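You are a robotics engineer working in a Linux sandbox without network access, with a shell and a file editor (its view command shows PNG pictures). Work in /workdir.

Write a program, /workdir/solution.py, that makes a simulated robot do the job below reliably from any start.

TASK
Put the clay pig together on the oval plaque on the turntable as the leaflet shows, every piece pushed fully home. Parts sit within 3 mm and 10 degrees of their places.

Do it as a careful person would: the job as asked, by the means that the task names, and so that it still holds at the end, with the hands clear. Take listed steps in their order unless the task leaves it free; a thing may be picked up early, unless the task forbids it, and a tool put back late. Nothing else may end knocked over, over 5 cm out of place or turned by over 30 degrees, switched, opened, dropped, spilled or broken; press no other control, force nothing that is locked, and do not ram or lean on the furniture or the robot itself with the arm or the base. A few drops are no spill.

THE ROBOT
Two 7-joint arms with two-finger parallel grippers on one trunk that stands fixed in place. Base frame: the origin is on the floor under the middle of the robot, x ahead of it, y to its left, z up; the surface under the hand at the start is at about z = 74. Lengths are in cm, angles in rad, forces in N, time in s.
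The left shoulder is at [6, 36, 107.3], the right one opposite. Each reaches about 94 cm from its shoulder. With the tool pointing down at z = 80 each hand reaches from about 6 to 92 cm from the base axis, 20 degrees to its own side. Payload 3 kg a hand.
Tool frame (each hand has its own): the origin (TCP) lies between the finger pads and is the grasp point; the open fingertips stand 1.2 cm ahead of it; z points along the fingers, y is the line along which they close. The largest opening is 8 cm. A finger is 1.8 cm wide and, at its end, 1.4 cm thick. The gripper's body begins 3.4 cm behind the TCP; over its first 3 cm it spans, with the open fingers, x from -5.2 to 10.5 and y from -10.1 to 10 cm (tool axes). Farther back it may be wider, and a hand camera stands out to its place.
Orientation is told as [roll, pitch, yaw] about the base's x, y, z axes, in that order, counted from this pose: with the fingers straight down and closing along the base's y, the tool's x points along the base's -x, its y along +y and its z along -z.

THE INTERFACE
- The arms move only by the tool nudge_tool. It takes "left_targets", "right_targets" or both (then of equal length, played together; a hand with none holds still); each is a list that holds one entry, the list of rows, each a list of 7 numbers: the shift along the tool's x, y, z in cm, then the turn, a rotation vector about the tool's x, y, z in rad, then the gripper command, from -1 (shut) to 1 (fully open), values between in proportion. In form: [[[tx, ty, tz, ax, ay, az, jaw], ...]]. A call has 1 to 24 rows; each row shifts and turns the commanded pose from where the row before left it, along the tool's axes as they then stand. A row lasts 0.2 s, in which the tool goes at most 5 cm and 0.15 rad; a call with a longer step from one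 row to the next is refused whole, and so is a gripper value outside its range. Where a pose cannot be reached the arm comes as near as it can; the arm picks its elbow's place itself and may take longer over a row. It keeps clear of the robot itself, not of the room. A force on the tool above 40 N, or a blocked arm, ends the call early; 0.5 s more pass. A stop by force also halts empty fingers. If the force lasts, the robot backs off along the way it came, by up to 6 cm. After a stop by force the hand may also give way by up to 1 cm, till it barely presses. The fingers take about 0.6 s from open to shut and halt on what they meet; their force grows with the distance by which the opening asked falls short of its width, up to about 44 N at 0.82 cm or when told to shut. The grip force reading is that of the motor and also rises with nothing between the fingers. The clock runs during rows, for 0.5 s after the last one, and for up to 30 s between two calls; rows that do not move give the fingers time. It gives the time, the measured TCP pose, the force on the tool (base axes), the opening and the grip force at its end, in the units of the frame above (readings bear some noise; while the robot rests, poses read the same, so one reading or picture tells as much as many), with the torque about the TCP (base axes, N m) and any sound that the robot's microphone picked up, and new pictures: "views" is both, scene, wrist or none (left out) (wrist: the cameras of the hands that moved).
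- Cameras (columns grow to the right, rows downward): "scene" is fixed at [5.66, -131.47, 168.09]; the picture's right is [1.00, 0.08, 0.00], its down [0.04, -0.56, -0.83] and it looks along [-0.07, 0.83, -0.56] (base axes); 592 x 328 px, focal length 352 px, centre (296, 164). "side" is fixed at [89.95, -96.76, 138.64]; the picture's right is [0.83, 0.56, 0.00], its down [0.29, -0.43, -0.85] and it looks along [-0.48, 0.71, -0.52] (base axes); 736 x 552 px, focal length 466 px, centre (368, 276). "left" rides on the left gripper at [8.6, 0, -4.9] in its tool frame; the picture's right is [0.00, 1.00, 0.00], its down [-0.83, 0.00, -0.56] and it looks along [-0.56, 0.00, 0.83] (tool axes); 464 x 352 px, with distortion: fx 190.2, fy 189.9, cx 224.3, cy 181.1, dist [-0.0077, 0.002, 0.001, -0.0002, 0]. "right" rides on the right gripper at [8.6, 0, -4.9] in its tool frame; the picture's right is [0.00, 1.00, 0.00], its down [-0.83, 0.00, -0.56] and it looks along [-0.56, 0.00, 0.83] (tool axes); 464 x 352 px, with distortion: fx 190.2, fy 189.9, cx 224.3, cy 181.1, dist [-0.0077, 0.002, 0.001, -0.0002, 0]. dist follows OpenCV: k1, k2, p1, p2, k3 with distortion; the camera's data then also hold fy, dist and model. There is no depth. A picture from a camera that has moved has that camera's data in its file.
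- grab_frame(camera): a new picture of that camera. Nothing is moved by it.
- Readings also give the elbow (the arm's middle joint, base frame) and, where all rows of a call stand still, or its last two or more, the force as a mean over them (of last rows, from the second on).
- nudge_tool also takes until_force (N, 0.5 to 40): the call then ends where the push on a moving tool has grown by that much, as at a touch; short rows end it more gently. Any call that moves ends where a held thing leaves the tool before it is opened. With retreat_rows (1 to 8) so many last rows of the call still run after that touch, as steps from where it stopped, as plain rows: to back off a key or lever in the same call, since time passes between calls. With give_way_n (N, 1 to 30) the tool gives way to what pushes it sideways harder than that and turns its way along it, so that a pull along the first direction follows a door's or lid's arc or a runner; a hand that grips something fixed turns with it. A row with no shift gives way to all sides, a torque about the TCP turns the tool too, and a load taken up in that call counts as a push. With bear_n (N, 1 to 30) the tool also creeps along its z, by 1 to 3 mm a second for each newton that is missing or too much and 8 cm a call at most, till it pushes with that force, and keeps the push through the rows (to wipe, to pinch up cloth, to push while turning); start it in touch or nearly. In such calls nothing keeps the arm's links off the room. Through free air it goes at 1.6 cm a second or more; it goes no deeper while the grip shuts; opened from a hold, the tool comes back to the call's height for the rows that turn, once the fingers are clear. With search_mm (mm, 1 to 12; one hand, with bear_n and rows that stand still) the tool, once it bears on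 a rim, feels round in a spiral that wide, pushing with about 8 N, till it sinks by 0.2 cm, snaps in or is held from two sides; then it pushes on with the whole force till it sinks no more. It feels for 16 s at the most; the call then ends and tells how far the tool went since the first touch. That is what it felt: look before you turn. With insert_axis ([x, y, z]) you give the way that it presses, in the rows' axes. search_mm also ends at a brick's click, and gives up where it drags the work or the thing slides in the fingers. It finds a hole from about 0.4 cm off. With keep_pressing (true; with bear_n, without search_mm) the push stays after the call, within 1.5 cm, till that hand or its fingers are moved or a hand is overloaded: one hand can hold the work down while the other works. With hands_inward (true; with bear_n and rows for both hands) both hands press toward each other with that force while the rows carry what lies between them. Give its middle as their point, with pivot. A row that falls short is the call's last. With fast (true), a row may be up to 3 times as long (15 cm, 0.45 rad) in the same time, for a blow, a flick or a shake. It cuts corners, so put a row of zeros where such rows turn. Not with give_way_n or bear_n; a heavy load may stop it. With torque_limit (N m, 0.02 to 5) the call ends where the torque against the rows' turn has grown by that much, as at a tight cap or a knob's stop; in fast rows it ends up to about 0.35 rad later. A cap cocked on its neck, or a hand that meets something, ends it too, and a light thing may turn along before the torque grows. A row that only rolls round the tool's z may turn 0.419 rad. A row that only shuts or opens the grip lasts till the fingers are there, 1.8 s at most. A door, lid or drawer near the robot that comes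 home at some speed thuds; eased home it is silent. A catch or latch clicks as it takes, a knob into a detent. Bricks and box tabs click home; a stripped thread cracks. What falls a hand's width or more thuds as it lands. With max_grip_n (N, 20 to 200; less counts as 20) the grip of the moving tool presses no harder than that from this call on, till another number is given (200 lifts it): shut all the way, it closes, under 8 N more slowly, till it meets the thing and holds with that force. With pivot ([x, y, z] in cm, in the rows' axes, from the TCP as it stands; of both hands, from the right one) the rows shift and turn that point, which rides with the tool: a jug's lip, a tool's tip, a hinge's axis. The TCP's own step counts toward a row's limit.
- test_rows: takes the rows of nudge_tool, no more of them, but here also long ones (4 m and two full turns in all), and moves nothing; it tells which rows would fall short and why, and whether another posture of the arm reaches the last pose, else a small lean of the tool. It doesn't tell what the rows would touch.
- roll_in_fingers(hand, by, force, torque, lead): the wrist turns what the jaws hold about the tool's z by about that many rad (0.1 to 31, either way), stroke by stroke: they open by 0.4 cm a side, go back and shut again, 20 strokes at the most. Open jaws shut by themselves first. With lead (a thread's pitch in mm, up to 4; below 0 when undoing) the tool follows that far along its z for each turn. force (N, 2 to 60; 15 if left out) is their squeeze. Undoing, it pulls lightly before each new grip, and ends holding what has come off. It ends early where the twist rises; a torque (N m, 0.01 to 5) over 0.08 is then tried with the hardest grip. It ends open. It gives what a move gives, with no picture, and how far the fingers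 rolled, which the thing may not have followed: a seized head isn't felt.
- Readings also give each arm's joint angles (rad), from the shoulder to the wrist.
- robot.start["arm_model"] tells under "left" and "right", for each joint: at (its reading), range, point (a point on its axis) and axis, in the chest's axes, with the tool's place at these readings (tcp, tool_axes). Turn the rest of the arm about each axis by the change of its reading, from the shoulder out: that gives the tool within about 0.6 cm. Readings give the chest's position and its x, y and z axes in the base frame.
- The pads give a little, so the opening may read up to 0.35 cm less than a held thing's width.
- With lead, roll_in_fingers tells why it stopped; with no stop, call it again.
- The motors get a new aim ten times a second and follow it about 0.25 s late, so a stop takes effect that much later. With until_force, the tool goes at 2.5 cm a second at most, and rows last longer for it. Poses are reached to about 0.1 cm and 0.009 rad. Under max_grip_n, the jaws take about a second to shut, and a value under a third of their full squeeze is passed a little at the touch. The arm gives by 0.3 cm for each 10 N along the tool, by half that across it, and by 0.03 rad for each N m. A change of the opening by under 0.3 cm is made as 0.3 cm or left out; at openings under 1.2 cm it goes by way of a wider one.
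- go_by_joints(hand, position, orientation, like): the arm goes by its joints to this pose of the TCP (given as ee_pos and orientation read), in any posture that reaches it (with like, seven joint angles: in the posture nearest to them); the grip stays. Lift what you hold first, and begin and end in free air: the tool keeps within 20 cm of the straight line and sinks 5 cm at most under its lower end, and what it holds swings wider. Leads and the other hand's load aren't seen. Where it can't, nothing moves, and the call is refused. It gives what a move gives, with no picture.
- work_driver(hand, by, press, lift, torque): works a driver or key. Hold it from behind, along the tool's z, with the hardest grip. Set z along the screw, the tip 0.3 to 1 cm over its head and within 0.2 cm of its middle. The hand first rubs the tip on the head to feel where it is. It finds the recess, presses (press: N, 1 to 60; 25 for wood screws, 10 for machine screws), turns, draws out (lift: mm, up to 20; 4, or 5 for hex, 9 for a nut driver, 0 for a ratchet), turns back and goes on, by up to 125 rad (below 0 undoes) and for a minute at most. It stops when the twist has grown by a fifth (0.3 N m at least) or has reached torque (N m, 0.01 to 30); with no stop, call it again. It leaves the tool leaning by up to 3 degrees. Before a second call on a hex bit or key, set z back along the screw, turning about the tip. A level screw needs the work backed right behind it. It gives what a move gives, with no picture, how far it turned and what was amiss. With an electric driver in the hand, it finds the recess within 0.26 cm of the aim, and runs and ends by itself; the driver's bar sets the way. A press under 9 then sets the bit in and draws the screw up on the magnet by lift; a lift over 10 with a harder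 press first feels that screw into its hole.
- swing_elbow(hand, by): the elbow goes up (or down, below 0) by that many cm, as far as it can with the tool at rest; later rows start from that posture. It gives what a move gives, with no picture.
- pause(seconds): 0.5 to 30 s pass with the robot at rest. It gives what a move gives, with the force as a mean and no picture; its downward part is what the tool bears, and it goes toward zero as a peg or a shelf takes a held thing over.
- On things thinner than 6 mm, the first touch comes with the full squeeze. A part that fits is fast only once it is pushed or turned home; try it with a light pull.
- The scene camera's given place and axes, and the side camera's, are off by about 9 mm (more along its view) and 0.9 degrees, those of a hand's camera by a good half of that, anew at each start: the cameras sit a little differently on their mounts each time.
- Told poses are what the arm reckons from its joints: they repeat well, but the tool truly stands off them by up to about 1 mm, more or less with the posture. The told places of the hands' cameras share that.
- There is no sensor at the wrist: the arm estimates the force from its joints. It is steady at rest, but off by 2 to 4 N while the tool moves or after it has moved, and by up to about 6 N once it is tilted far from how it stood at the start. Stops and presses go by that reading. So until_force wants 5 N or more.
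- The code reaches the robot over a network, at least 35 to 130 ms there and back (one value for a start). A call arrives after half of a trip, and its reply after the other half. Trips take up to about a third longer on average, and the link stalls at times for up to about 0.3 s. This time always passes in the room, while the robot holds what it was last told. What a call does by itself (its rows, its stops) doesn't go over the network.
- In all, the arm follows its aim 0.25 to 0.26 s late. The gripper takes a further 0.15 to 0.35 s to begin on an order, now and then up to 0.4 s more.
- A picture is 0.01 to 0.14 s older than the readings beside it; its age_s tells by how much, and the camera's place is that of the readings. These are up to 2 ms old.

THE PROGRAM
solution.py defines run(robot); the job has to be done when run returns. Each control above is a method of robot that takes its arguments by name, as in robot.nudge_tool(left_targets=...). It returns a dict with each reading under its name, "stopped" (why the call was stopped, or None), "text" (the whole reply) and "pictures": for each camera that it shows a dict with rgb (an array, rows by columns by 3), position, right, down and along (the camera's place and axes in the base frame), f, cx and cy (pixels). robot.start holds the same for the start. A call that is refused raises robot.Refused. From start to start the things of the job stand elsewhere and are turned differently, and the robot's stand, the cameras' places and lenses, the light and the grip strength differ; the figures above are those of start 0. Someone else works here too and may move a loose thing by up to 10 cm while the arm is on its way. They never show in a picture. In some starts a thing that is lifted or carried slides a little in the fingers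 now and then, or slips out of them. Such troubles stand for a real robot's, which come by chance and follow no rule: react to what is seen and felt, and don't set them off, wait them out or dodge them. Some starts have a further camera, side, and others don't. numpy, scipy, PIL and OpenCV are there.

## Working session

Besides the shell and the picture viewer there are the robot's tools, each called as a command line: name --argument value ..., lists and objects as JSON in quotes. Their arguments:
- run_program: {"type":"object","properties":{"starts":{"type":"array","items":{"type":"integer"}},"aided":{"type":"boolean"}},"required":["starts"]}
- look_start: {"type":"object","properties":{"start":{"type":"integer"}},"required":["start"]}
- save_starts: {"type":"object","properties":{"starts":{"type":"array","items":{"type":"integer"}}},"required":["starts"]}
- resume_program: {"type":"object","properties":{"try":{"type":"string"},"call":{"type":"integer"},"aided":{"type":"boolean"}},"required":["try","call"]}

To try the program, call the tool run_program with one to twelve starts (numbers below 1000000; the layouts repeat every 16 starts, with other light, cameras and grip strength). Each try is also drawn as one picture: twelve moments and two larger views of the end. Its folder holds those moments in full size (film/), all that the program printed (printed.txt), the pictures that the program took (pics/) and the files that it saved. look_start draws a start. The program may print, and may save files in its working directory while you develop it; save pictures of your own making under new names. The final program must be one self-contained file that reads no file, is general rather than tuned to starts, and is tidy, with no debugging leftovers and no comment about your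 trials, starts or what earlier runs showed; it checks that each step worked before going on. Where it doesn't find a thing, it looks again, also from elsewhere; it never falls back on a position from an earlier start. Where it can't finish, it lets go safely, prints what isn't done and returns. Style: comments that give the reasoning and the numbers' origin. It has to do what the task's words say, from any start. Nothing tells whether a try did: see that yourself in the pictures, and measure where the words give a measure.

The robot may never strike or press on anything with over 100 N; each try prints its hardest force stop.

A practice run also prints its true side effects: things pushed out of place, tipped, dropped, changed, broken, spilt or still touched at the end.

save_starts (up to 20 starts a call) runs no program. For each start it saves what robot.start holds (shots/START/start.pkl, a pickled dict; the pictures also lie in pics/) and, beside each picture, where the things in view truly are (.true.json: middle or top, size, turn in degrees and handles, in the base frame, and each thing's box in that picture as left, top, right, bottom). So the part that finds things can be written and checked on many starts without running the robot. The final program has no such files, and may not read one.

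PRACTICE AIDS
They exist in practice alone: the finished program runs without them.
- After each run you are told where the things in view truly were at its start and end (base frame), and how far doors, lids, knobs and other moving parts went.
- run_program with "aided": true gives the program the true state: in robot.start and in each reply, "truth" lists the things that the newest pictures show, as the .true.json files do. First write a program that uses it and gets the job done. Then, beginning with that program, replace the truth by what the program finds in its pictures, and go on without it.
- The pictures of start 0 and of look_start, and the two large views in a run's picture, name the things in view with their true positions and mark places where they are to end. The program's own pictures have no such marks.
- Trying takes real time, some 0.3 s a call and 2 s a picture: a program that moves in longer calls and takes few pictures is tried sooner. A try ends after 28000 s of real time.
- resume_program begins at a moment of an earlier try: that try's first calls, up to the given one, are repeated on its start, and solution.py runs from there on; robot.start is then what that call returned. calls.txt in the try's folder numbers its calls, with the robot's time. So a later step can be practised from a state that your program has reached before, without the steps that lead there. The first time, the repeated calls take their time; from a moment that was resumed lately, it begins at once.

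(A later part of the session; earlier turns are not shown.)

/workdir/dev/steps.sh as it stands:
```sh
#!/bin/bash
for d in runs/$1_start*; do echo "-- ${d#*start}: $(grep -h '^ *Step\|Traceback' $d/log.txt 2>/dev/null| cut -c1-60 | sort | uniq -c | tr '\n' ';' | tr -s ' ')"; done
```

run_program --starts '[1003,1019,1015,1031,1004,1008,1010,1009,1011,1013,1014,1000]' --aided true

```text
start 1003: the program ran to its end; ended at 1168 s after 741 calls; force stops 0; side effects: none; picture: runs/034_start1003/film.png
truly, at the start (base frame, cm): clay arm middle [44.5, -37.7, 75.7], turned -79.0 degrees; clay arm middle [59.0, -42.6, 75.7], turned 124.0 degrees; curly clay tail middle [63.5, -22.7, 75.6], turned 3.0 degrees; clay pig body middle [62.1, 23.0, 77.6], turned -90.0 degrees; clay collar middle [70.3, 27.7, 75.4], turned -63.0 degrees; clay snout middle [68.1, -13.2, 76.2], turned -16.0 degrees; pointed clay hat middle [42.0, -16.9, 76.9], turned -157.0 degrees; clay ear middle [71.2, -8.0, 75.5], turned -77.0 degrees; clay ear middle [64.0, -17.3, 75.5], turned 152.0 degrees; clay pig head middle [62.1, 34.0, 77.2], turned -90.0 degrees; clay trotter middle [48.5, 17.8, 75.9], turned 94.0 degrees; clay trotter middle [68.3, 40.3, 75.9], turned 147.0 degrees; clay apple middle [41.8, 18.8, 76.1], turned -101.0 degrees; oval clay plaque middle [55.1, 0.0, 85.9], turned -90.0 degrees; figure turntable plate middle [55.1, 0.0, 80.3], turned to 0.0 degrees (shut 0.0, open 360.0); dowel block middle [54.1, -28.0, 75.8], turned -90.0 degrees
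truly, at the end (base frame, cm): clay arm middle [53.7, 2.5, 86.1], turned -122.0 degrees; clay arm middle [54.3, -2.2, 86.1], turned -33.0 degrees; curly clay tail middle [59.2, 0.9, 84.4], turned 109.0 degrees; clay pig body middle [56.2, 0.5, 85.0], turned -83.0 degrees; clay collar middle [56.2, 0.5, 88.3], turned -53.0 degrees; clay snout middle [53.6, 0.3, 91.0], turned -86.0 degrees; pointed clay hat middle [56.2, 0.5, 94.4], turned -154.0 degrees; clay ear middle [56.0, 3.2, 93.0], turned 94.0 degrees; clay ear middle [56.4, -2.1, 93.0], turned 94.0 degrees; clay pig head middle [56.3, 0.5, 91.2], turned -86.0 degrees; clay trotter middle [51.2, 2.5, 83.3], turned -83.0 degrees; clay trotter middle [51.8, -2.6, 83.3], turned -83.0 degrees; clay apple middle [55.8, -5.3, 83.5], turned 163.0 degrees; dowel block middle [54.1, -28.0, 75.8], turned -90.0 degrees
truly, parts that move: figure turntable plate turns from 0 (shut) to 360 (open) degrees: 0 at the start, -1.6 to 6.6 on the way, 6.5 at the end

start 1019: the program ran to its end; ended at 1102 s after 691 calls; force stops 0; side effects: none; picture: runs/034_start1019/film.png
truly, at the start (base frame, cm): clay arm middle [44.5, -37.7, 75.7], turned -79.0 degrees; clay arm middle [59.0, -42.6, 75.7], turned 124.0 degrees; curly clay tail middle [63.5, -22.7, 75.6], turned 3.0 degrees; clay pig body middle [62.1, 23.0, 77.6], turned -90.0 degrees; clay collar middle [70.3, 27.7, 75.4], turned -63.0 degrees; clay snout middle [68.1, -13.2, 76.2], turned -16.0 degrees; pointed clay hat middle [42.0, -16.9, 76.9], turned -157.0 degrees; clay ear middle [71.2, -8.0, 75.5], turned -77.0 degrees; clay ear middle [64.0, -17.3, 75.5], turned 152.0 degrees; clay pig head middle [62.1, 34.0, 77.2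], turned -90.0 degrees; clay trotter middle [48.5, 17.8, 75.9], turned 94.0 degrees; clay trotter middle [68.3, 40.3, 75.9], turned 147.0 degrees; clay apple middle [41.8, 18.8, 76.1], turned -101.0 degrees; oval clay plaque middle [55.1, 0.0, 85.9], turned -90.0 degrees; figure turntable plate middle [55.1, 0.0, 80.3], turned to 0.0 degrees (shut 0.0, open 360.0); dowel block middle [54.1, -28.0, 75.8], turned -90.0 degrees
truly, at the end (base frame, cm): clay arm middle [53.6, 2.2, 86.1], turned -110.0 degrees; clay arm middle [53.9, -2.6, 86.1], turned -37.0 degrees; curly clay tail middle [59.1, 0.1, 84.4], turned 104.0 degrees; clay pig body middle [56.0, -0.1, 85.0], turned -87.0 degrees; clay collar middle [56.0, 0.0, 88.3], turned -63.0 degrees; clay snout middle [53.4, -0.1, 91.0], turned 92.0 degrees; pointed clay hat middle [56.1, 0.0, 94.4], turned -166.0 degrees; clay ear middle [55.9, 2.7, 93.0], turned 88.0 degrees; clay ear middle [56.2, -2.7, 93.0], turned 92.0 degrees; clay pig head middle [56.1, 0.0, 91.2], turned -88.0 degrees; clay trotter middle [51.2, 2.3, 83.3], turned -85.0 degrees; clay trotter middle [51.4, -2.8, 83.3], turned -89.0 degrees; clay apple middle [55.1, -5.7, 83.5], turned 174.0 degrees; dowel block middle [54.1, -28.0, 75.8], turned -90.0 degrees
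truly, parts that move: figure turntable plate turns from 0 (shut) to 360 (open) degrees: 0 at the start, -0.7 to 3.6 on the way, 1.4 at the end

start 1015: the program ran to its end; ended at 1254 s after 721 calls; force stops 0; side effects: none; picture: runs/034_start1015/film.png
truly, at the start (base frame, cm): clay arm middle [49.3, -15.7, 75.7], turned 2.0 degrees; clay arm middle [49.5, -34.8, 75.7], turned -104.0 degrees; curly clay tail middle [49.2, -24.1, 75.6], turned -34.0 degrees; clay pig body middle [67.1, 28.0, 77.6], turned -90.0 degrees; clay collar middle [75.0, 27.1, 75.4], turned -24.0 degrees; clay snout middle [63.9, -10.0, 76.2], turned 56.0 degrees; pointed clay hat middle [58.8, -13.4, 76.9], turned 176.0 degrees; clay ear middle [70.7, -20.1, 75.5], turned -45.0 degrees; clay ear middle [69.0, -16.1, 75.5], turned -179.0 degrees; clay pig head middle [67.1, 39.0, 77.2], turned -90.0 degrees; clay trotter middle [45.9, 19.4, 75.9], turned 84.0 degrees; clay trotter middle [54.4, 45.4, 75.9], turned -126.0 degrees; clay apple middle [73.4, 16.4, 76.1], turned 9.0 degrees; dowel block middle [59.1, -23.0, 75.8], turned -90.0 degrees; oval clay plaque middle [60.1, 5.0, 85.9], turned -90.0 degrees; figure turntable plate middle [60.1, 5.0, 80.3], turned to -0.0 degrees (shut 0.0, open 360.0)
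truly, at the end (base frame, cm): clay arm middle [59.0, 7.8, 86.1], turned -137.0 degrees; clay arm middle [59.2, 3.0, 86.1], turned -38.0 degrees; curly clay tail middle [64.4, 5.6, 84.4], turned 93.0 degrees; clay pig body middle [61.3, 5.5, 85.0], turned -87.0 degrees; clay collar middle [61.4, 5.4, 88.3], turned -29.0 degrees; clay snout middle [58.8, 5.4, 91.0], turned 93.0 degrees; pointed clay hat middle [61.4, 5.5, 94.4], turned 177.0 degrees; clay ear middle [61.5, 2.8, 93.0], turned 93.0 degrees; clay ear middle [61.3, 8.2, 93.0], turned 93.0 degrees; clay pig head middle [61.4, 5.5, 91.2], turned -87.0 degrees; clay trotter middle [56.4, 7.9, 83.3], turned -90.0 degrees; clay trotter middle [56.7, 2.7, 83.3], turned -89.0 degrees; clay apple middle [60.4, -0.3, 83.5], turned -102.0 degrees; dowel block middle [59.1, -23.0, 75.8], turned -90.0 degrees; oval clay plaque middle [60.2, 5.4, 85.9], turned -88.0 degrees; figure turntable plate middle [60.1, 5.4, 80.3], turned to 3.0 degrees (shut 0.0, open 360.0)
truly, parts that move: figure turntable plate turns from 0 (shut) to 360 (open) degrees: -0 at the start, -1.1 to 4.4 on the way, 3 at the end

start 1031: the program ran to its end; ended at 1272 s after 746 calls; force stops 0; side effects: none; picture: runs/034_start1031/film.png
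truly, at the start (base frame, cm): clay arm middle [49.3, -15.7, 75.7], turned 2.0 degrees; clay arm middle [49.5, -34.8, 75.7], turned -104.0 degrees; curly clay tail middle [49.2, -24.1, 75.6], turned -34.0 degrees; clay pig body middle [67.1, 28.0, 77.6], turned -90.0 degrees; clay collar middle [75.0, 27.1, 75.4], turned -24.0 degrees; clay snout middle [63.9, -10.0, 76.2], turned 56.0 degrees; pointed clay hat middle [58.8, -13.4, 76.9], turned 176.0 degrees; clay ear middle [70.7, -20.1, 75.5], turned -45.0 degrees; clay ear middle [69.0, -16.1, 75.5], turned -179.0 degrees; clay pig head middle [67.1, 39.0, 77.2], turned -90.0 degrees; clay trotter middle [45.9, 19.4, 75.9], turned 84.0 degrees; clay trotter middle [54.4, 45.4, 75.9], turned -126.0 degrees; clay apple middle [73.4, 16.4, 76.1], turned 9.0 degrees; oval clay plaque middle [60.1, 5.0, 85.9], turned -90.0 degrees; figure turntable plate middle [60.1, 5.0, 80.3], turned to -0.0 degrees (shut 0.0, open 360.0); figure turntable middle [60.1, 5.0, 77.1], turned -90.0 degrees
truly, at the end (base frame, cm): clay arm middle [59.3, 7.7, 86.1], turned -137.0 degrees; clay arm middle [59.4, 3.0, 86.2], turned -42.0 degrees; curly clay tail middle [64.6, 5.5, 84.4], turned 166.0 degrees; clay pig body middle [61.5, 5.4, 85.0], turned -88.0 degrees; clay collar middle [61.6, 5.5, 88.3], turned -17.0 degrees; clay snout middle [58.9, 5.4, 91.0], turned 89.0 degrees; pointed clay hat middle [61.6, 5.5, 94.4], turned 180.0 degrees; clay ear middle [61.6, 2.8, 93.0], turned 90.0 degrees; clay ear middle [61.6, 8.1, 93.0], turned 90.0 degrees; clay pig head middle [61.6, 5.4, 91.2], turned -90.0 degrees; clay trotter middle [56.8, 7.9, 83.3], turned -90.0 degrees; clay trotter middle [56.8, 2.8, 83.3], turned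 -90.0 degrees; clay apple middle [60.5, -0.3, 83.5], turned -103.0 degrees; dowel block middle [59.2, -23.2, 75.8], turned -89.0 degrees; oval clay plaque middle [60.4, 5.4, 85.9], turned -89.0 degrees; figure turntable plate middle [60.1, 5.5, 80.3], turned to 1.5 degrees (shut 0.0, open 360.0)
truly, parts that move: figure turntable plate turns from 0 (shut) to 360 (open) degrees: -0 at the start, -1 to 3.3 on the way, 1.5 at the end

start 1004: the program ran to its end; ended at 1020 s after 637 calls; force stops 0; side effects: none; picture: runs/034_start1004/film.png
truly, at the start (base frame, cm): clay arm middle [75.6, -41.9, 75.7], turned 86.0 degrees; clay arm middle [65.0, -47.8, 75.7], turned 6.0 degrees; curly clay tail middle [51.7, -23.9, 75.6], turned 87.0 degrees; clay pig body middle [72.1, 18.0, 77.6], turned -90.0 degrees; clay collar middle [51.6, 31.9, 75.4], turned -149.0 degrees; clay snout middle [82.1, -27.0, 75.3], turned -49.0 degrees; pointed clay hat middle [50.7, -36.8, 76.9], turned 168.0 degrees; clay ear middle [48.1, -30.9, 75.9], turned 66.0 degrees; clay ear middle [52.8, -42.7, 75.5], turned 37.0 degrees; clay pig head middle [72.1, 29.0, 77.2], turned -90.0 degrees; clay trotter middle [50.6, 19.7, 75.9], turned -7.0 degrees; clay trotter middle [79.3, 19.2, 75.9], turned 150.0 degrees; clay apple middle [80.3, 13.7, 76.1], turned 166.0 degrees; oval clay plaque middle [65.1, -5.0, 85.9], turned -90.0 degrees; figure turntable plate middle [65.1, -5.0, 80.3], turned to -0.0 degrees (shut 0.0, open 360.0); dowel block middle [64.1, -33.0, 75.8], turned -90.0 degrees
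truly, at the end (base frame, cm): clay arm middle [64.4, -2.6, 86.1], turned -141.0 degrees; clay arm middle [64.2, -7.4, 86.1], turned -42.0 degrees; curly clay tail middle [69.6, -5.1, 84.4], turned 99.0 degrees; clay pig body middle [66.5, -5.1, 85.0], turned -92.0 degrees; clay collar middle [66.5, -5.1, 88.3], turned -152.0 degrees; clay snout middle [63.9, -4.9, 91.0], turned -93.0 degrees; pointed clay hat middle [66.5, -5.0, 94.4], turned -141.0 degrees; clay ear middle [66.4, -7.7, 93.0], turned 87.0 degrees; clay ear middle [66.7, -2.3, 93.0], turned 87.0 degrees; clay pig head middle [66.6, -5.0, 91.2], turned -93.0 degrees; clay trotter middle [61.7, -7.5, 83.3], turned -94.0 degrees; clay trotter middle [61.9, -2.3, 83.3], turned -92.0 degrees; clay apple middle [65.1, -10.7, 83.5], turned 161.0 degrees; dowel block middle [64.1, -33.0, 75.8], turned -90.0 degrees
truly, parts that move: figure turntable plate turns from 0 (shut) to 360 (open) degrees: -0 at the start, -3 to 0.5 on the way, -2.2 at the end

start 1008: the program ran to its end; ended at 1372 s after 791 calls; force stops 0; side effects: none; picture: runs/034_start1008/film.png
truly, at the start (base frame, cm): clay arm middle [47.9, -26.5, 76.0], turned -102.0 degrees; clay arm middle [75.4, -32.4, 75.7], turned 146.0 degrees; clay pig body middle [72.1, 23.0, 77.6], turned -90.0 degrees; clay collar middle [73.7, 15.0, 75.4], turned 116.0 degrees; clay snout middle [51.3, -22.8, 76.2], turned 179.0 degrees; pointed clay hat middle [52.6, -29.5, 76.9], turned -30.0 degrees; clay ear middle [76.0, -39.6, 75.5], turned 125.0 degrees; clay ear middle [75.7, -36.0, 75.5], turned 17.0 degrees; clay pig head middle [72.1, 34.0, 77.2], turned -90.0 degrees; clay trotter middle [56.5, 40.8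, 75.9], turned 61.0 degrees; clay trotter middle [79.7, 8.4, 75.9], turned -107.0 degrees; clay apple middle [79.7, 37.9, 76.1], turned 115.0 degrees; oval clay plaque middle [65.1, 0.0, 85.9], turned -90.0 degrees; dowel block middle [64.1, -28.0, 75.8], turned -90.0 degrees; figure turntable plate middle [65.1, 0.0, 80.3], turned to 0.0 degrees (shut 0.0, open 360.0); figure turntable middle [65.1, 0.0, 77.1], turned -90.0 degrees
truly, at the end (base frame, cm): clay arm middle [64.5, -2.2, 86.2], turned 142.0 degrees; clay arm middle [63.9, 2.5, 86.1], turned -132.0 degrees; curly clay tail middle [69.4, 0.8, 84.4], turned 114.0 degrees; clay pig body middle [66.3, 0.4, 85.0], turned -82.0 degrees; clay collar middle [66.3, 0.4, 88.3], turned 117.0 degrees; clay snout middle [63.8, 0.0, 91.0], turned -82.0 degrees; pointed clay hat middle [66.4, 0.3, 94.4], turned -81.0 degrees; clay ear middle [66.0, 3.0, 93.0], turned 98.0 degrees; clay ear middle [66.8, -2.3, 93.0], turned 98.0 degrees; clay pig head middle [66.4, 0.4, 91.2], turned -82.0 degrees; clay trotter middle [62.0, -2.8, 83.3], turned -82.0 degrees; clay trotter middle [61.4, 2.4, 83.3], turned -84.0 degrees; clay apple middle [65.9, -5.4, 83.5], turned 42.0 degrees; dowel block middle [64.1, -28.0, 75.8], turned -90.0 degrees
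truly, parts that move: figure turntable plate turns from 0 (shut) to 360 (open) degrees: 0 at the start, -0.3 to 9 on the way, 6.3 at the end

start 1010: the program ran to its end; ended at 1291 s after 811 calls; force stops 0; side effects: none; picture: runs/034_start1010/film.png
truly, at the start (base frame, cm): clay arm middle [72.7, -40.6, 75.7], turned -25.0 degrees; clay arm middle [48.0, -47.8, 75.7], turned -158.0 degrees; curly clay tail middle [44.8, -44.5, 75.6], turned -175.0 degrees; clay pig body middle [67.1, 13.0, 77.6], turned -90.0 degrees; clay collar middle [56.3, 27.9, 75.4], turned -29.0 degrees; clay snout middle [52.9, -53.3, 76.2], turned -117.0 degrees; pointed clay hat middle [70.2, -44.8, 76.9], turned 39.0 degrees; clay ear middle [49.1, -33.6, 75.5], turned 16.0 degrees; clay ear middle [47.7, -43.5, 75.5], turned -86.0 degrees; clay pig head middle [67.1, 24.0, 77.2], turned -90.0 degrees; clay trotter middle [80.4, 16.7, 75.0], turned -1.0 degrees; clay trotter middle [74.5, 6.1, 75.9], turned -65.0 degrees; clay apple middle [51.2, 7.3, 76.1], turned 84.0 degrees; dowel block middle [59.1, -38.0, 75.8], turned -90.0 degrees; oval clay plaque middle [60.1, -10.0, 85.9], turned -90.0 degrees; figure turntable plate middle [60.1, -10.0, 80.3], turned to 0.0 degrees (shut 0.0, open 360.0)
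truly, at the end (base frame, cm): clay arm middle [59.3, -12.3, 86.1], turned -42.0 degrees; clay arm middle [59.2, -7.6, 86.1], turned -138.0 degrees; curly clay tail middle [64.5, -9.8, 84.4], turned 80.0 degrees; clay pig body middle [61.4, -9.9, 85.0], turned -89.0 degrees; clay collar middle [61.4, -9.9, 88.3], turned -26.0 degrees; clay snout middle [58.8, -9.9, 91.0], turned -89.0 degrees; pointed clay hat middle [61.4, -9.9, 94.4], turned 99.0 degrees; clay ear middle [61.5, -7.2, 93.0], turned 90.0 degrees; clay ear middle [61.5, -12.5, 93.0], turned 89.0 degrees; clay pig head middle [61.5, -9.9, 91.2], turned -90.0 degrees; clay trotter middle [56.6, -7.4, 83.3], turned -88.0 degrees; clay trotter middle [56.7, -12.6, 83.3], turned -88.0 degrees; clay apple middle [60.4, -15.6, 83.5], turned 172.0 degrees; dowel block middle [59.1, -38.0, 75.8], turned -90.0 degrees; oval clay plaque middle [60.3, -9.9, 85.9], turned -89.0 degrees; figure turntable plate middle [60.1, -10.0, 80.3], turned to 1.4 degrees (shut 0.0, open 360.0)
truly, parts that move: figure turntable plate turns from 0 (shut) to 360 (open) degrees: 0 at the start, -2.3 to 1.6 on the way, 1.4 at the end

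start 1009: the program ran to its end; ended at 1189 s after 708 calls; force stops 0; side effects: none; picture: runs/034_start1009/film.png
truly, at the start (base frame, cm): clay arm middle [38.2, -18.0, 76.0], turned 19.0 degrees; clay arm middle [37.9, -29.8, 76.0], turned -118.0 degrees; curly clay tail middle [66.0, -35.6, 75.6], turned 40.0 degrees; clay pig body middle [62.1, 13.0, 77.6], turned -90.0 degrees; clay collar middle [41.4, 19.0, 75.4], turned 174.0 degrees; clay snout middle [43.8, -26.4, 76.2], turned 65.0 degrees; pointed clay hat middle [66.3, -27.9, 76.9], turned 149.0 degrees; clay ear middle [55.5, -51.2, 75.5], turned 56.0 degrees; clay ear middle [67.2, -32.0, 75.5], turned -85.0 degrees; clay pig head middle [62.1, 24.0, 77.2], turned -90.0 degrees; clay trotter middle [50.6, 18.6, 75.9], turned -37.0 degrees; clay trotter middle [36.0, 9.1, 75.1], turned -150.0 degrees; clay apple middle [56.1, 28.5, 76.1], turned 143.0 degrees; oval clay plaque middle [55.1, -10.0, 85.9], turned -90.0 degrees; figure turntable plate middle [55.1, -10.0, 80.3], turned to 0.0 degrees (shut 0.0, open 360.0); dowel block middle [54.1, -38.0, 75.8], turned -90.0 degrees
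truly, at the end (base frame, cm): clay arm middle [54.4, -7.6, 86.1], turned 5.0 degrees; clay arm middle [54.3, -12.3, 86.2], turned -57.0 degrees; curly clay tail middle [59.6, -10.2, 84.4], turned 25.0 degrees; clay pig body middle [56.5, -10.0, 85.0], turned -92.0 degrees; clay collar middle [56.6, -10.0, 88.3], turned 175.0 degrees; clay snout middle [54.0, -9.9, 91.0], turned 87.0 degrees; pointed clay hat middle [56.6, -10.0, 94.4], turned 117.0 degrees; clay ear middle [56.5, -12.7, 93.0], turned 87.0 degrees; clay ear middle [56.7, -7.4, 93.0], turned 88.0 degrees; clay pig head middle [56.7, -10.1, 91.2], turned -93.0 degrees; clay trotter middle [51.7, -12.5, 83.3], turned -92.0 degrees; clay trotter middle [51.9, -7.3, 83.3], turned -92.0 degrees; clay apple middle [55.2, -15.7, 83.5], turned 61.0 degrees; dowel block middle [54.1, -38.0, 75.8], turned -90.0 degrees; oval clay plaque middle [55.4, -10.0, 85.9], turned -92.0 degrees; figure turntable plate middle [55.1, -10.0, 80.3], turned to -2.0 degrees (shut 0.0, open 360.0)
truly, parts that move: figure turntable plate turns from 0 (shut) to 360 (open) degrees: 0 at the start, -2 to 0.5 on the way, -2 at the end

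start 1011: the program ran to its end; ended at 1116 s after 668 calls; force stops 0; side effects: none; picture: runs/034_start1011/film.png
truly, at the start (base frame, cm): clay arm middle [60.9, -50.3, 75.7], turned 77.0 degrees; clay arm middle [62.5, -27.0, 75.7], turned -61.0 degrees; curly clay tail middle [68.1, -49.9, 75.6], turned 161.0 degrees; clay pig body middle [67.1, 13.0, 77.6], turned -90.0 degrees; clay collar middle [52.5, 28.9, 75.4], turned -89.0 degrees; clay snout middle [56.2, -52.4, 76.2], turned 110.0 degrees; pointed clay hat middle [47.7, -25.9, 76.9], turned 38.0 degrees; clay ear middle [73.3, -27.4, 75.5], turned 13.0 degrees; clay ear middle [47.0, -33.3, 75.5], turned -83.0 degrees; clay pig head middle [67.1, 24.0, 77.2], turned -90.0 degrees; clay trotter middle [76.5, 20.6, 75.9], turned -24.0 degrees; clay trotter middle [82.1, 5.0, 75.2], turned 115.0 degrees; clay apple middle [50.8, 7.3, 76.1], turned 6.0 degrees; dowel block middle [59.1, -38.0, 75.8], turned -90.0 degrees; oval clay plaque middle [60.1, -10.0, 85.9], turned -90.0 degrees; figure turntable plate middle [60.1, -10.0, 80.3], turned to 0.0 degrees (shut 0.0, open 360.0)
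truly, at the end (base frame, cm): clay arm middle [59.3, -12.4, 86.1], turned -46.0 degrees; clay arm middle [59.0, -7.6, 86.1], turned -111.0 degrees; curly clay tail middle [64.4, -9.6, 84.4], turned 88.0 degrees; clay pig body middle [61.3, -9.8, 85.0], turned -86.0 degrees; clay collar middle [61.3, -9.8, 88.3], turned -110.0 degrees; clay snout middle [58.8, -9.9, 91.0], turned 94.0 degrees; pointed clay hat middle [61.4, -9.8, 94.4], turned 48.0 degrees; clay ear middle [61.2, -7.1, 93.0], turned 94.0 degrees; clay ear middle [61.6, -12.5, 93.0], turned 91.0 degrees; clay pig head middle [61.4, -9.8, 91.2], turned -86.0 degrees; clay trotter middle [56.7, -12.8, 83.3], turned -87.0 degrees; clay trotter middle [56.4, -7.6, 83.3], turned -85.0 degrees; clay apple middle [60.6, -15.6, 83.5], turned 94.0 degrees; dowel block middle [59.1, -38.0, 75.8], turned -90.0 degrees; oval clay plaque middle [60.2, -9.9, 85.9], turned -86.0 degrees; figure turntable plate middle [60.1, -10.0, 80.3], turned to 4.0 degrees (shut 0.0, open 360.0)
truly, parts that move: figure turntable plate turns from 0 (shut) to 360 (open) degrees: 0 at the start, -1.3 to 4.2 on the way, 4 at the end

start 1013: the program ran to its end; ended at 1152 s after 732 calls; force stops 0; side effects: none; picture: runs/034_start1013/film.png
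truly, at the start (base frame, cm): clay arm middle [54.7, -53.1, 75.7], turned -68.0 degrees; clay arm middle [68.2, -53.4, 75.7], turned 14.0 degrees; curly clay tail middle [76.5, -43.6, 75.6], turned 20.0 degrees; clay pig body middle [72.1, 13.0, 77.6], turned -90.0 degrees; clay collar middle [57.0, 24.9, 75.4], turned 60.0 degrees; clay snout middle [49.6, -25.9, 76.2], turned 108.0 degrees; pointed clay hat middle [60.3, -50.1, 76.9], turned 2.0 degrees; clay ear middle [54.3, -33.1, 75.5], turned -6.0 degrees; clay ear middle [74.9, -31.4, 75.5], turned 117.0 degrees; clay pig head middle [72.1, 24.0, 77.2], turned -90.0 degrees; clay trotter middle [75.9, 3.5, 75.9], turned -151.0 degrees; clay trotter middle [50.9, 4.0, 75.9], turned 105.0 degrees; clay apple middle [64.9, 14.7, 76.1], turned 0.0 degrees; dowel block middle [64.1, -38.0, 75.8], turned -90.0 degrees; oval clay plaque middle [65.1, -10.0, 85.9], turned -90.0 degrees; figure turntable plate middle [65.1, -10.0, 80.3], turned to -0.0 degrees (shut 0.0, open 360.0)
truly, at the end (base frame, cm): clay arm middle [64.2, -7.7, 86.1], turned -137.0 degrees; clay arm middle [64.3, -12.4, 86.1], turned -39.0 degrees; curly clay tail middle [69.5, -9.9, 84.4], turned 103.0 degrees; clay pig body middle [66.4, -10.0, 85.0], turned -89.0 degrees; clay collar middle [66.5, -10.0, 88.3], turned 56.0 degrees; clay snout middle [63.9, -10.0, 91.0], turned -91.0 degrees; pointed clay hat middle [66.5, -9.9, 94.4], turned 28.0 degrees; clay ear middle [66.5, -12.7, 93.0], turned 90.0 degrees; clay ear middle [66.6, -7.3, 93.0], turned 90.0 degrees; clay pig head middle [66.6, -10.0, 91.2], turned -90.0 degrees; clay trotter middle [61.7, -12.7, 83.3], turned -88.0 degrees; clay trotter middle [61.6, -7.5,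 83.3], turned -88.0 degrees; clay apple middle [65.4, -15.7, 83.5], turned -52.0 degrees; dowel block middle [64.1, -38.0, 75.8], turned -90.0 degrees; oval clay plaque middle [65.3, -10.0, 85.9], turned -89.0 degrees
truly, parts that move: figure turntable plate turns from 0 (shut) to 360 (open) degrees: -0 at the start, -0.6 to 3 on the way, 0.9 at the end

start 1014: the program ran to its end; ended at 1025 s after 622 calls; force stops 0; side effects: none; picture: runs/034_start1014/film.png
truly, at the start (base frame, cm): clay arm middle [77.7, -24.5, 75.7], turned -74.0 degrees; clay arm middle [71.0, -48.5, 75.7], turned -155.0 degrees; curly clay tail middle [48.9, -22.3, 75.6], turned 23.0 degrees; clay pig body middle [72.1, 18.0, 77.6], turned -90.0 degrees; clay collar middle [49.4, 18.0, 75.4], turned 58.0 degrees; clay snout middle [68.7, -22.6, 76.2], turned -30.0 degrees; pointed clay hat middle [77.9, -37.3, 76.9], turned -14.0 degrees; clay ear middle [64.9, -48.6, 75.5], turned 15.0 degrees; clay ear middle [53.4, -37.1, 75.5], turned 58.0 degrees; clay pig head middle [72.1, 29.0, 77.2], turned -90.0 degrees; clay trotter middle [62.1, 20.2, 75.9], turned -37.0 degrees; clay trotter middle [50.0, 26.2, 75.9], turned -55.0 degrees; clay apple middle [49.7, 32.2, 76.1], turned -108.0 degrees; oval clay plaque middle [65.1, -5.0, 85.9], turned -90.0 degrees; figure turntable plate middle [65.1, -5.0, 80.3], turned to -0.0 degrees (shut 0.0, open 360.0); dowel block middle [64.1, -33.0, 75.8], turned -90.0 degrees
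truly, at the end (base frame, cm): clay arm middle [63.9, -2.7, 86.1], turned -130.0 degrees; clay arm middle [64.7, -7.4, 86.1], turned -31.0 degrees; curly clay tail middle [69.5, -4.1, 84.4], turned 111.0 degrees; clay pig body middle [66.5, -4.7, 85.0], turned -80.0 degrees; clay collar middle [66.5, -4.6, 88.3], turned 65.0 degrees; clay snout middle [63.9, -4.9, 91.0], turned 96.0 degrees; pointed clay hat middle [66.5, -4.6, 94.4], turned -31.0 degrees; clay ear middle [66.8, -7.3, 93.0], turned 97.0 degrees; clay ear middle [66.2, -2.0, 93.0], turned 89.0 degrees; clay pig head middle [66.6, -4.7, 91.2], turned -83.0 degrees; clay trotter middle [62.3, -8.1, 83.3], turned -81.0 degrees; clay trotter middle [61.4, -3.0, 83.3], turned -82.0 degrees; clay apple middle [66.4, -10.5, 83.5], turned -93.0 degrees; dowel block middle [64.1, -33.0, 75.8], turned -90.0 degrees
truly, parts that move: figure turntable plate turns from 0 (shut) to 360 (open) degrees: -0 at the start, -2 to 11.2 on the way, 10.1 at the end

start 1000: the program ran to its end; ended at 1455 s after 848 calls; force stops 0; side effects: none; picture: runs/034_start1000/film.png
truly, at the start (base frame, cm): clay arm middle [74.5, -40.8, 75.7], turned 177.0 degrees; clay arm middle [68.7, -35.9, 75.7], turned 159.0 degrees; curly clay tail middle [45.4, -30.4, 75.6], turned -40.0 degrees; clay pig body middle [67.1, 13.0, 77.6], turned -90.0 degrees; clay collar middle [66.8, 33.5, 75.4], turned -36.0 degrees; clay snout middle [59.5, -26.8, 76.2], turned -173.0 degrees; pointed clay hat middle [70.3, -27.3, 76.9], turned -137.0 degrees; clay ear middle [52.5, -49.3, 75.5], turned -78.0 degrees; clay ear middle [57.1, -50.5, 75.5], turned 107.0 degrees; clay pig head middle [67.1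, 24.0, 77.2], turned -90.0 degrees; clay trotter middle [49.3, 29.5, 75.9], turned 108.0 degrees; clay trotter middle [45.5, 0.1, 75.9], turned 37.0 degrees; clay apple middle [47.7, 10.2, 76.1], turned -70.0 degrees; dowel block middle [59.1, -38.0, 75.8], turned -90.0 degrees; oval clay plaque middle [60.1, -10.0, 85.9], turned -90.0 degrees; figure turntable plate middle [60.1, -10.0, 80.3], turned to -0.0 degrees (shut 0.0, open 360.0)
truly, at the end (base frame, cm): clay arm middle [59.6, -12.5, 86.1], turned -35.0 degrees; clay arm middle [59.2, -7.8, 86.1], turned -112.0 degrees; curly clay tail middle [64.6, -9.6, 84.4], turned 99.0 degrees; clay pig body middle [61.6, -9.9, 85.0], turned -84.0 degrees; clay collar middle [61.6, -9.9, 88.3], turned -34.0 degrees; clay snout middle [59.0, -10.1, 91.0], turned -86.0 degrees; pointed clay hat middle [61.6, -9.9, 94.4], turned -139.0 degrees; clay ear middle [61.4, -7.2, 93.0], turned 94.0 degrees; clay ear middle [61.8, -12.5, 93.0], turned 94.0 degrees; clay pig head middle [61.7, -9.8, 91.2], turned -86.0 degrees; clay trotter middle [57.0, -12.8, 83.3], turned -87.0 degrees; clay trotter middle [56.7, -7.6, 83.3], turned -88.0 degrees; clay apple middle [60.8, -15.6, 83.5], turned 70.0 degrees; dowel block middle [59.1, -38.0, 75.8], turned -90.0 degrees; oval clay plaque middle [60.4, -10.0, 85.9], turned -86.0 degrees; figure turntable plate middle [60.1, -10.0, 80.3], turned to 4.5 degrees (shut 0.0, open 360.0)
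truly, parts that move: figure turntable plate turns from 0 (shut) to 360 (open) degrees: -0 at the start, -0.3 to 4.7 on the way, 4.5 at the end
```

```bash
cd /workdir; ./build_final; cmp solution.py bak/final_033.py && echo restored; export OPENBLAS_NUM_THREADS=1; dev/steps.sh 034; python3 dev/judge.py '034*' 2>&1 | cut -c1-260
```

```text
restored
-- 1000:  1 Step 2: the apple is not where it was seen.; 1 Step 8: the grip on the tail failed.; 2 Step 8: what looked like the tail is the ear.;
-- 1003:  1 Step 12: there is no free way.; 1 Step 6: the grip on the arm failed.;
-- 1004: 
-- 1008:  2 Step 5: what looked like the arm is the ear.;
-- 1009:  2 Step 5: what looked like the arm is the ear.; 1 Step 8: the tail is not where it was seen.;
-- 1010: 
-- 1011: 
-- 1013: 
-- 1014: 
-- 1015:  1 Step 11: the grip on the ear failed.; 1 Step 12: the ear has moved a little.; 1 Step 1: the body is not where it was seen.;
-- 1019:  1 Step 10: the snout has shifted in the fingers.; 2 Step 12: there is no free way.;
-- 1031:  1 Step 8: the grip on the tail failed.;
4_start1000 body 0.3/0.3 t0 y2.0 | appl 1.5/0.8 t0 | trot 0.8/0.3 t0 y-1.0 | trot 1.1/0.3 t0 y-2.0 | arm 2.4/1.1 t8 | arm 1.8/0.3 t6 | coll 0.3/0.2 t0 | tail 1.0/-0.8 t5 | head 1.6/0.1 t0 y0.0 | snou 2.6/1.5 t9 y0.0 | ear 2.9/0.1 t8 y0.0 | ear 2.6/-0.5 t8 y0.0
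4_start1003 body 0.6/0.3 t0 y0.0 | appl 1.3/0.8 t0 | trot 0.9/0.3 t0 y0.0 | trot 1.3/0.3 t0 y0.0 | arm 2.7/1.3 t8 | arm 2.0/0.4 t6 | coll 0.5/0.2 t0 | tail 1.0/-0.7 t6 | head 1.2/0.1 t0 y-3.0 | snou 2.3/1.4 t9 y0.0 | ear 2.4/-0.6 t8 y0.0 | ear 3.1/0.2 t8 y0.0 
4_start1004 body 1.2/0.3 t0 y0.0 | appl 1.3/0.8 t0 | trot 0.3/0.3 t0 y-2.0 | trot 0.6/0.3 t0 y0.0 | arm 2.2/0.9 t6 | arm 2.4/1.0 t8 | coll 1.2/0.2 t0 | tail 1.5/-0.0 t6 | head 0.4/0.1 t0 y-1.0 | snou 2.3/1.4 t9 y0.0 | ear 2.9/0.2 t8 y0.0 | ear 2.8/0.1 t8 y0.0 
4_start1008 body 1.1/0.3 t0 y1.0 | appl 0.8/0.8 t0 | trot 1.0/0.3 t0 y1.0 | trot 1.3/0.3 t0 y-1.0 | arm 0.9/0.5 t6 | arm 2.2/0.2 t8 | coll 1.0/0.2 t0 | tail 1.2/0.2 t5 | head 0.5/0.1 t0 y1.0 | snou 1.7/0.7 t9 y0.0 | ear 3.0/0.3 t8 y0.0 | ear 2.4/-0.4 t8 y0.0 |
4_start1009 body 1.1/0.3 t0 y0.0 | appl 0.9/0.8 t0 | trot 0.3/0.3 t0 y0.0 | trot 0.6/0.3 t0 y0.0 | arm 1.3/0.6 t6 | arm 1.8/0.3 t8 | coll 0.5/0.2 t0 | tail 1.4/0.1 t5 | head 1.2/0.1 t0 y-1.0 | snou 2.4/1.4 t9 y0.0 | ear 2.3/-0.6 t8 y0.0 | ear 3.1/0.1 t8 y1.0 |
4_start1010 body 1.1/0.3 t0 y0.0 | appl 0.9/0.8 t0 | trot 0.4/0.3 t0 y1.0 | trot 0.7/0.3 t0 y1.0 | arm 1.9/0.3 t6 | arm 1.8/0.2 t8 | coll 1.0/0.2 t0 | tail 1.1/0.0 t6 | head 0.3/0.1 t0 y-1.0 | snou 2.2/1.4 t9 y1.0 | ear 2.2/-0.7 t8 y-1.0 | ear 2.8/0.1 t8 y0.0 
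4_start1011 body 1.0/0.3 t0 y0.0 | appl 0.8/0.8 t0 | trot 0.8/0.3 t0 y-1.0 | trot 0.7/0.3 t0 y1.0 | arm 2.6/1.1 t8 | arm 1.8/0.2 t6 | coll 1.0/0.2 t0 | tail 1.1/0.1 t5 | head 0.2/0.1 t0 y0.0 | snou 1.7/0.4 t9 y0.0 | ear 2.8/0.2 t7 y-3.0 | ear 2.8/0.2 t8 y0.0 |
4_start1013 body 1.1/0.3 t0 y0.0 | appl 0.9/0.8 t0 | trot 0.4/0.3 t0 y1.0 | trot 0.7/0.3 t0 y1.0 | arm 1.9/0.3 t8 | arm 1.8/0.2 t6 | coll 0.3/0.2 t0 | tail 1.1/0.0 t6 | head 1.0/0.1 t0 y-1.0 | snou 2.2/1.4 t9 y-1.0 | ear 2.9/0.1 t8 y0.0 | ear 2.8/0.1 t7 y0.0 |
4_start1014 body 0.9/0.3 t0 y0.0 | appl 1.0/0.8 t0 | trot 0.3/0.3 t0 y-1.0 | trot 0.6/0.3 t0 y-2.0 | arm 2.2/0.8 t8 | arm 2.4/1.1 t8 | coll 1.2/0.2 t0 | tail 1.1/-0.4 t6 | head 0.3/0.1 t0 y-3.0 | snou 2.6/1.4 t9 y-1.0 | ear 2.5/-0.6 t8 y0.0 | ear 3.0/0.3 t7 y-
4_start1015 body 1.2/0.3 t0 y1.0 | appl 0.9/0.8 t0 | trot 0.6/0.3 t0 y-1.0 | trot 1.0/0.3 t0 y-2.0 | arm 2.3/1.0 t8 | arm 2.3/0.8 t8 | coll 0.5/0.2 t0 | tail 1.2/0.0 t6 | head 0.6/0.1 t0 y1.0 | snou 1.6/0.4 t9 y0.0 | ear 2.8/0.1 t8 y0.0 | ear 2.8/0.1 t8 y0.0 |
4_start1019 body 0.7/0.3 t0 y0.0 | appl 1.5/0.8 t0 | trot 1.3/0.3 t0 y-2.0 | trot 1.6/0.3 t0 y2.0 | arm 2.3/1.0 t8 | arm 2.8/1.5 t8 | coll 0.4/0.2 t0 | tail 1.1/0.1 t6 | head 1.1/0.1 t0 y-1.0 | snou 2.3/1.4 t9 y0.0 | ear 2.8/0.1 t8 y0.0 | ear 3.0/0.1 t7 y-4.0 
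4_start1031 body 1.1/0.3 t0 y1.0 | appl 0.9/0.8 t0 | trot 0.9/0.3 t0 y-1.0 | trot 0.9/0.3 t0 y-1.0 | arm 1.1/0.7 t6 | arm 1.9/0.2 t8 | coll 0.8/0.2 t0 | tail 1.0/0.0 t6 | head 0.3/0.1 t0 y-1.0 | snou 2.2/1.4 t10 y-1.0 | ear 2.2/-0.7 t8 y0.0 | ear 2.8/0.1 t8 y0
```

```bash
cd /workdir; cat dev/z_trace.py | head -120; grep -n "no free way" -B14 -A12 runs/034_start1019/log.txt | cut -c1-200 | head -90
```

```text
def P(*a): print(*a)
def rv(T): return np.degrees(turn_vector(T[:3,:3])).round(0)
def truths(job): return [true_thing(t) for t in job.rig.robot.truth if t['name'] in NAMES]
def err(job,thing):
    c=[t for t in truths(job) if t.kind==thing.kind]
    if not c: return ''
    t=min(c,key=lambda t:np.linalg.norm(middle(t)-middle(thing)))
    return f'[err {thing.kind} {((middle(thing)-middle(t))*10).round(1)} {np.degrees(angle_between(t.T[:3,2],thing.T[:3,2])):.0f}d' +(f' x{np.degrees(angle_between(t.T[:3,0],thing.T[:3,0])):.0f}' if KINDS.get(thing.kind) is None or KINDS[thing.kind].turns else '')+']'
def trace(cls,name,pre=None,post=None):
    f=getattr(cls,name) if cls else globals()[name]
    def g(*a,**k):
        if pre: pre(*a,**k)
        c=time.process_time();r=f(*a,**k)
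        if post: post(r,time.process_time()-c,*a,**k)
        return r
    if cls: setattr(cls,name,g)
    else: globals()[name]=g
def pdesc(p):
    if not p: return None
    el=lambda T:f"el{np.degrees(np.arcsin(np.clip(-T[2,2],-1,1))):.0f}/az{np.degrees(np.arctan2(T[1,2],T[0,2])):.0f}/cam{np.degrees(np.arctan2(T[1,0],T[0,0])):.0f}"
    if isinstance(p,Reach): return f'{el(p.T)} c{p.cost:.1f}'
    return f"{p.hand} {p.part.kind} c{p.cost:.1f} w{p.width:.1f} op{p.pick.opening:.1f} pick {pdesc(p.pick)} seat {pdesc(p.seat)}"
def freeze(job):
    room,rig=job.room,job.rig;th=lambda t:t and (t.kind,t.T)
    return dict(f=[th(t) for t in room.furniture()+[room.plaque]],centre=room.centre,built=[th(t) for t in room.built],loose=[th(t) for t in room.loose],insp=[t in job.inspected for t in room.loose],
        mounts=job.eyes.mounts,bal=job.eyes.balances,aim=rig.aim,opening=rig.opening,load={h:th(t) for h,t in rig.load.items()},slid=job.slid,facing=room.facing,trail=rig.trail,pic=rig.robot.npic)
def thaw(job,S):
    th=lambda t:t and thing_at(*t);rig=job.rig
    room=job.room=rig.room=Room(*map(th,S['f']));room.centre=S['centre'];room.facing=S.get('facing',about(2,-np.pi/2));room.built=list(map(th,S['built']));room.loose=list(map(th,S['loose']))
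    job.surveyed=True;job.seated=dict(enumerate(room.built));job.slid=S.get('slid');rig.trail=S.get('trail',rig.trail);job.inspected=[t for t,i in zip(room.loose,S['insp']) if i];job.eyes.mounts=S['mounts'];job.eyes.balances=S['bal'];rig.aim=S['aim'];rig.opening=S['opening'];rig.load={h:th(t) for h,t in S['load'].items()}
def snap(job,tag):
    n=job.rig.robot.n
    if job.rig.robot.tape: pickle.dump((n,tag,freeze(job)),job.states);job.states.flush()
def load_state(run,n):
    with open(f'/workdir/runs/{run}/states.pkl','rb') as f:
        while True:
            m,tag,S=pickle.load(f)
            if m==n: return S
def install():
    def adv(j,i): snap(j,'advance');P(f'== step {i} {"end" if i is None else STEPS[i][0]} call {j.rig.robot.n} t {j.rig.read["t"]:.0f}')
    trace(Job,'advance',adv)
    for n in('prove','search_plate','inspect','search','push_turntable','lay_down','make_room','find_pig','look_over'): trace(Job,n,lambda j,*a,n=n:P('--',n,[getattr(x,'kind',x) for x in a if isinstance(x,(Thing,np.ndarray,str,int))]))
    trace(Job,'confirm',None,lambda r,c,j,p,v:P('   confirm',p.kind,middle(p),p.T[:3,2],err(j,p)))
    trace(Job,'find_parts',None,lambda r,c,j,*a,**k:P(f'-- parts {c:.0f}s missing',j.missing(),' '.join(f'{t.kind[:3]}{middle(t)[:2].round(0)}t{np.degrees(np.arccos(t.T[2,2])):.0f}' for t in j.room.loose)))
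    trace(Job,'gauge_load',lambda j,*a:snap(j,'load'),lambda r,c,j,h,*a:P(f'   load {j.rig.load[h].T[:3,3]} {j.rig.load[h].T[:3,2]}',err(j,j.held(h))))
    trace(Job,'gauge',lambda j,*a:snap(j,'gauge'),lambda r,c,j,h,i,w,*d:P(f'   OFF {(r[1][:3,3]*10).round(1)} {rv(r[1])} {c:.1f}s n{len(w)} x{cross(j,i):.0f}',err(j,j.host(i)),true_off(j,j.held(h),i)))
    trace(Job,'let_go',lambda j,*a:snap(j,'let_go'),lambda r,c,j,h,i,*a:P(f'   CHECK',true_off(j,j.room.built[-1],i)))
    trace(None,'colour_votes',None,lambda r,c,t,v,*a:sys._getframe(2).f_code.co_name!='gauge_seat' and P(f'   votes {t.kind} {r.round()} v{len(v)}'))
    trace(Rig,'way',None,lambda r,c,*a:(c>3 or r is None) and P(f'   way {c:.1f}s',r and len(r)))
    trace(None,'refit',None,lambda r,c,t,v,*a,**k:P(f'   refit {t.kind} {r[0]:.2f} {r[1]:.0f} v{len(v)} {c:.1f}s'))
    trace(None,'nostrils',None,lambda r,c,s,v,*a:r and P(f'   nostrils {v.hand[0]} {r[0]/DEG:.1f} +-{r[1]/DEG:.1f} {r[2]:.2f}'))
    trace(None,'read_tokens',None,lambda r,c,*a:P('   tokens',r))
    for n in('plan_twist','plan_move','plan_seat','plan_shift'): trace(None,n,None,lambda r,c,*a,n=n,**k:P(f'   {n} {c:.1f}s',pdesc(r)))
    trace(None,'plan_spin',lambda rig,a:P(f'-- SPIN {a/DEG:.0f}'))
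    trace(None,'plan_slide',None,lambda r,c,*a:P(f'   plan_slide {c:.1f}s',r))
def cross(j,i): return np.degrees(angle_between(*[(j.rig.tool(h)@j.eyes.mounts[h])[:3,3]-j.goal(i)[:3,3] for h in HANDS]))
def true_off(j,part,i):
    "offset of the part's box middle from where it belongs, in the seat's frame; and tilt's difference"
    raw=[t for t in j.rig.robot.truth if t['name'] in NAMES];a=[t for t in raw if NAMES[t['name']]==part.kind];b=[true_thing(t) for t in raw if NAMES[t['name']]==STEPS[i][1]]
    if not a or not b: return ''
    t=min(a,key=lambda t:np.linalg.norm(np.array(t['centre'])-middle(part)));G=b[0].T@STEPS[i][2];zc=t['size'][2]/2-(1.2 if part.kind in('arm','ear','snout','tail','hat') else 0)
    return f"TRUE {((place(inverse(G),t['centre'])-zc*EZ)*10).round(1)} {t['tilt']-np.degrees(np.arccos(np.clip(G[2,2],-1,1))):.0f}d"
def start_job(robot):
    sys.stdout=Tee();install();job=Job(Rig(Wrap(robot)));job.states=open('states.pkl','wb');return job
851-   OFF [-0.5 -0.5 -0.2] [ 0. -0. -0.] 1.2s n2 x129 [err head [-1.4 -0.5 -0.1] 0d x0] TRUE [-0.1 -0.4 -0.1] 0d
852-#580  921.5 r nudge 1r [ 0.09 -0.1  -0.  ] j0.0 {'until_force': 8} -> [55.34, -3.08, 93.49] F[2.5, -1.1, 2.8] M[0.1, 0.19, -0.17] g1.95/36.1 
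853-#581  922.9 r nudge 1r [0. 0. 0.] j2.8  -> [55.32, -3.08, 93.39] F[2.53, -0.36, 1.84] M[0.09, 0.2, -0.17] g2.76/0.1 
854-#582  924.1 r nudge 3r [-3.22 -0.01  0.02] j2.8  -> [55.35, -5.49, 95.51] F[2.7, -0.5, 2.2] M[-0.07, 0.43, -0.13] g2.76/0.0 
855-#585  927.2 l go_by  -> [37.9, 33.03, 107.97] F[0.6, -0.5, 1.6] M[0.18, 0.2, 0.0] g6.88/0.1 
856-   votes ear [31.  0.] v2
857-   CHECK TRUE [2.8 0.1 0.1] 8d
858-== step 11 ear call 585 t 927
859-   plan_move 1.0s None
860--- make_room [11]
861-   plan_move 0.2s right ear c10.2 w2.1 op3.7 pick el90/az42/cam-138 c0.8 seat el-0/az1/cam91 c3.0
862-   plan_shift 1.9s right ear c8.6 w2.2 op3.8 pick el81/az-178/cam-178 c0.9 seat el90/az-150/cam-148 c1.0
863-#586  931.3 r nudge 1r [0. 0. 0.] j3.8  -> [55.33, -5.45, 95.52] F[2.23, -1.39, 3.4] M[-0.02, 0.54, 0.04] g3.75/0.0 
864-   way 0.5s None
865:Step 12: there is no free way.
866-== step 11 ear call 586 t 931
867-   plan_move 1.0s None
868--- make_room [11]
869-   plan_move 0.2s right ear c10.2 w2.1 op3.7 pick el90/az42/cam-138 c0.8 seat el-0/az1/cam91 c3.0
870-   plan_shift 1.9s right ear c8.6 w2.2 op3.8 pick el81/az-178/cam-178 c1.0 seat el90/az-150/cam-148 c1.0
871-#587  935.4 r nudge 1r [0. 0. 0.] j3.8  -> [55.33, -5.45, 95.52] F[2.23, -1.4, 3.39] M[-0.03, 0.53, 0.05] g3.75/0.0 
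872-   way 0.5s None
873:Step 12: there is no free way.
874-== step 11 ear call 587 t 935
875-   plan_move 0.9s None
876--- make_room [11]
877-   plan_move 0.2s right ear c10.2 w2.1 op3.7 pick el90/az-33/cam-138 c0.8 seat el-0/az1/cam91 c3.0
878-   plan_shift 1.5s right ear c7.5 w2.2 op3.8 pick el90/az0/cam-178 c2.5 seat el90/az0/cam-148 c2.0
879-#588  939.1 r nudge 1r [0. 0. 0.] j3.8  -> [55.33, -5.45, 95.52] F[2.24, -1.4, 3.38] M[-0.03, 0.55, 0.07] g3.75/0.1 
880-#589  941.0 r go_by  -> [44.67, -6.71, 96.38] F[4.7, -1.1, 1.4] M[0.11, 0.28, -0.06] g3.75/0.1 
881-#590  942.3 r go_by  -> [51.55, -1.4, 118.4] F[2.9, -2.0, 2.6] M[-0.05, 0.2, 0.01] g3.75/0.0 
882-#591  945.1 r go_by  -> [64.21, 0.3, 112.32] F[4.3, -1.2, 2.6] M[0.26, 0.43, -0.5] g3.75/0.1 
883-#592  947.9 r go_by  -> [74.17, -8.0, 108.03] F[1.8, 1.4, 1.4] M[-0.19, 0.17, -0.07] g3.75/0.0 
884-#593  949.4 r go_by  -> [74.17, -7.91, 81.21] F[1.0, 0.2, 1.4] M[-0.13, 0.08, 0.09] g3.75/0.0 
885-   refit ear 0.71 74 v1 0.0s
```

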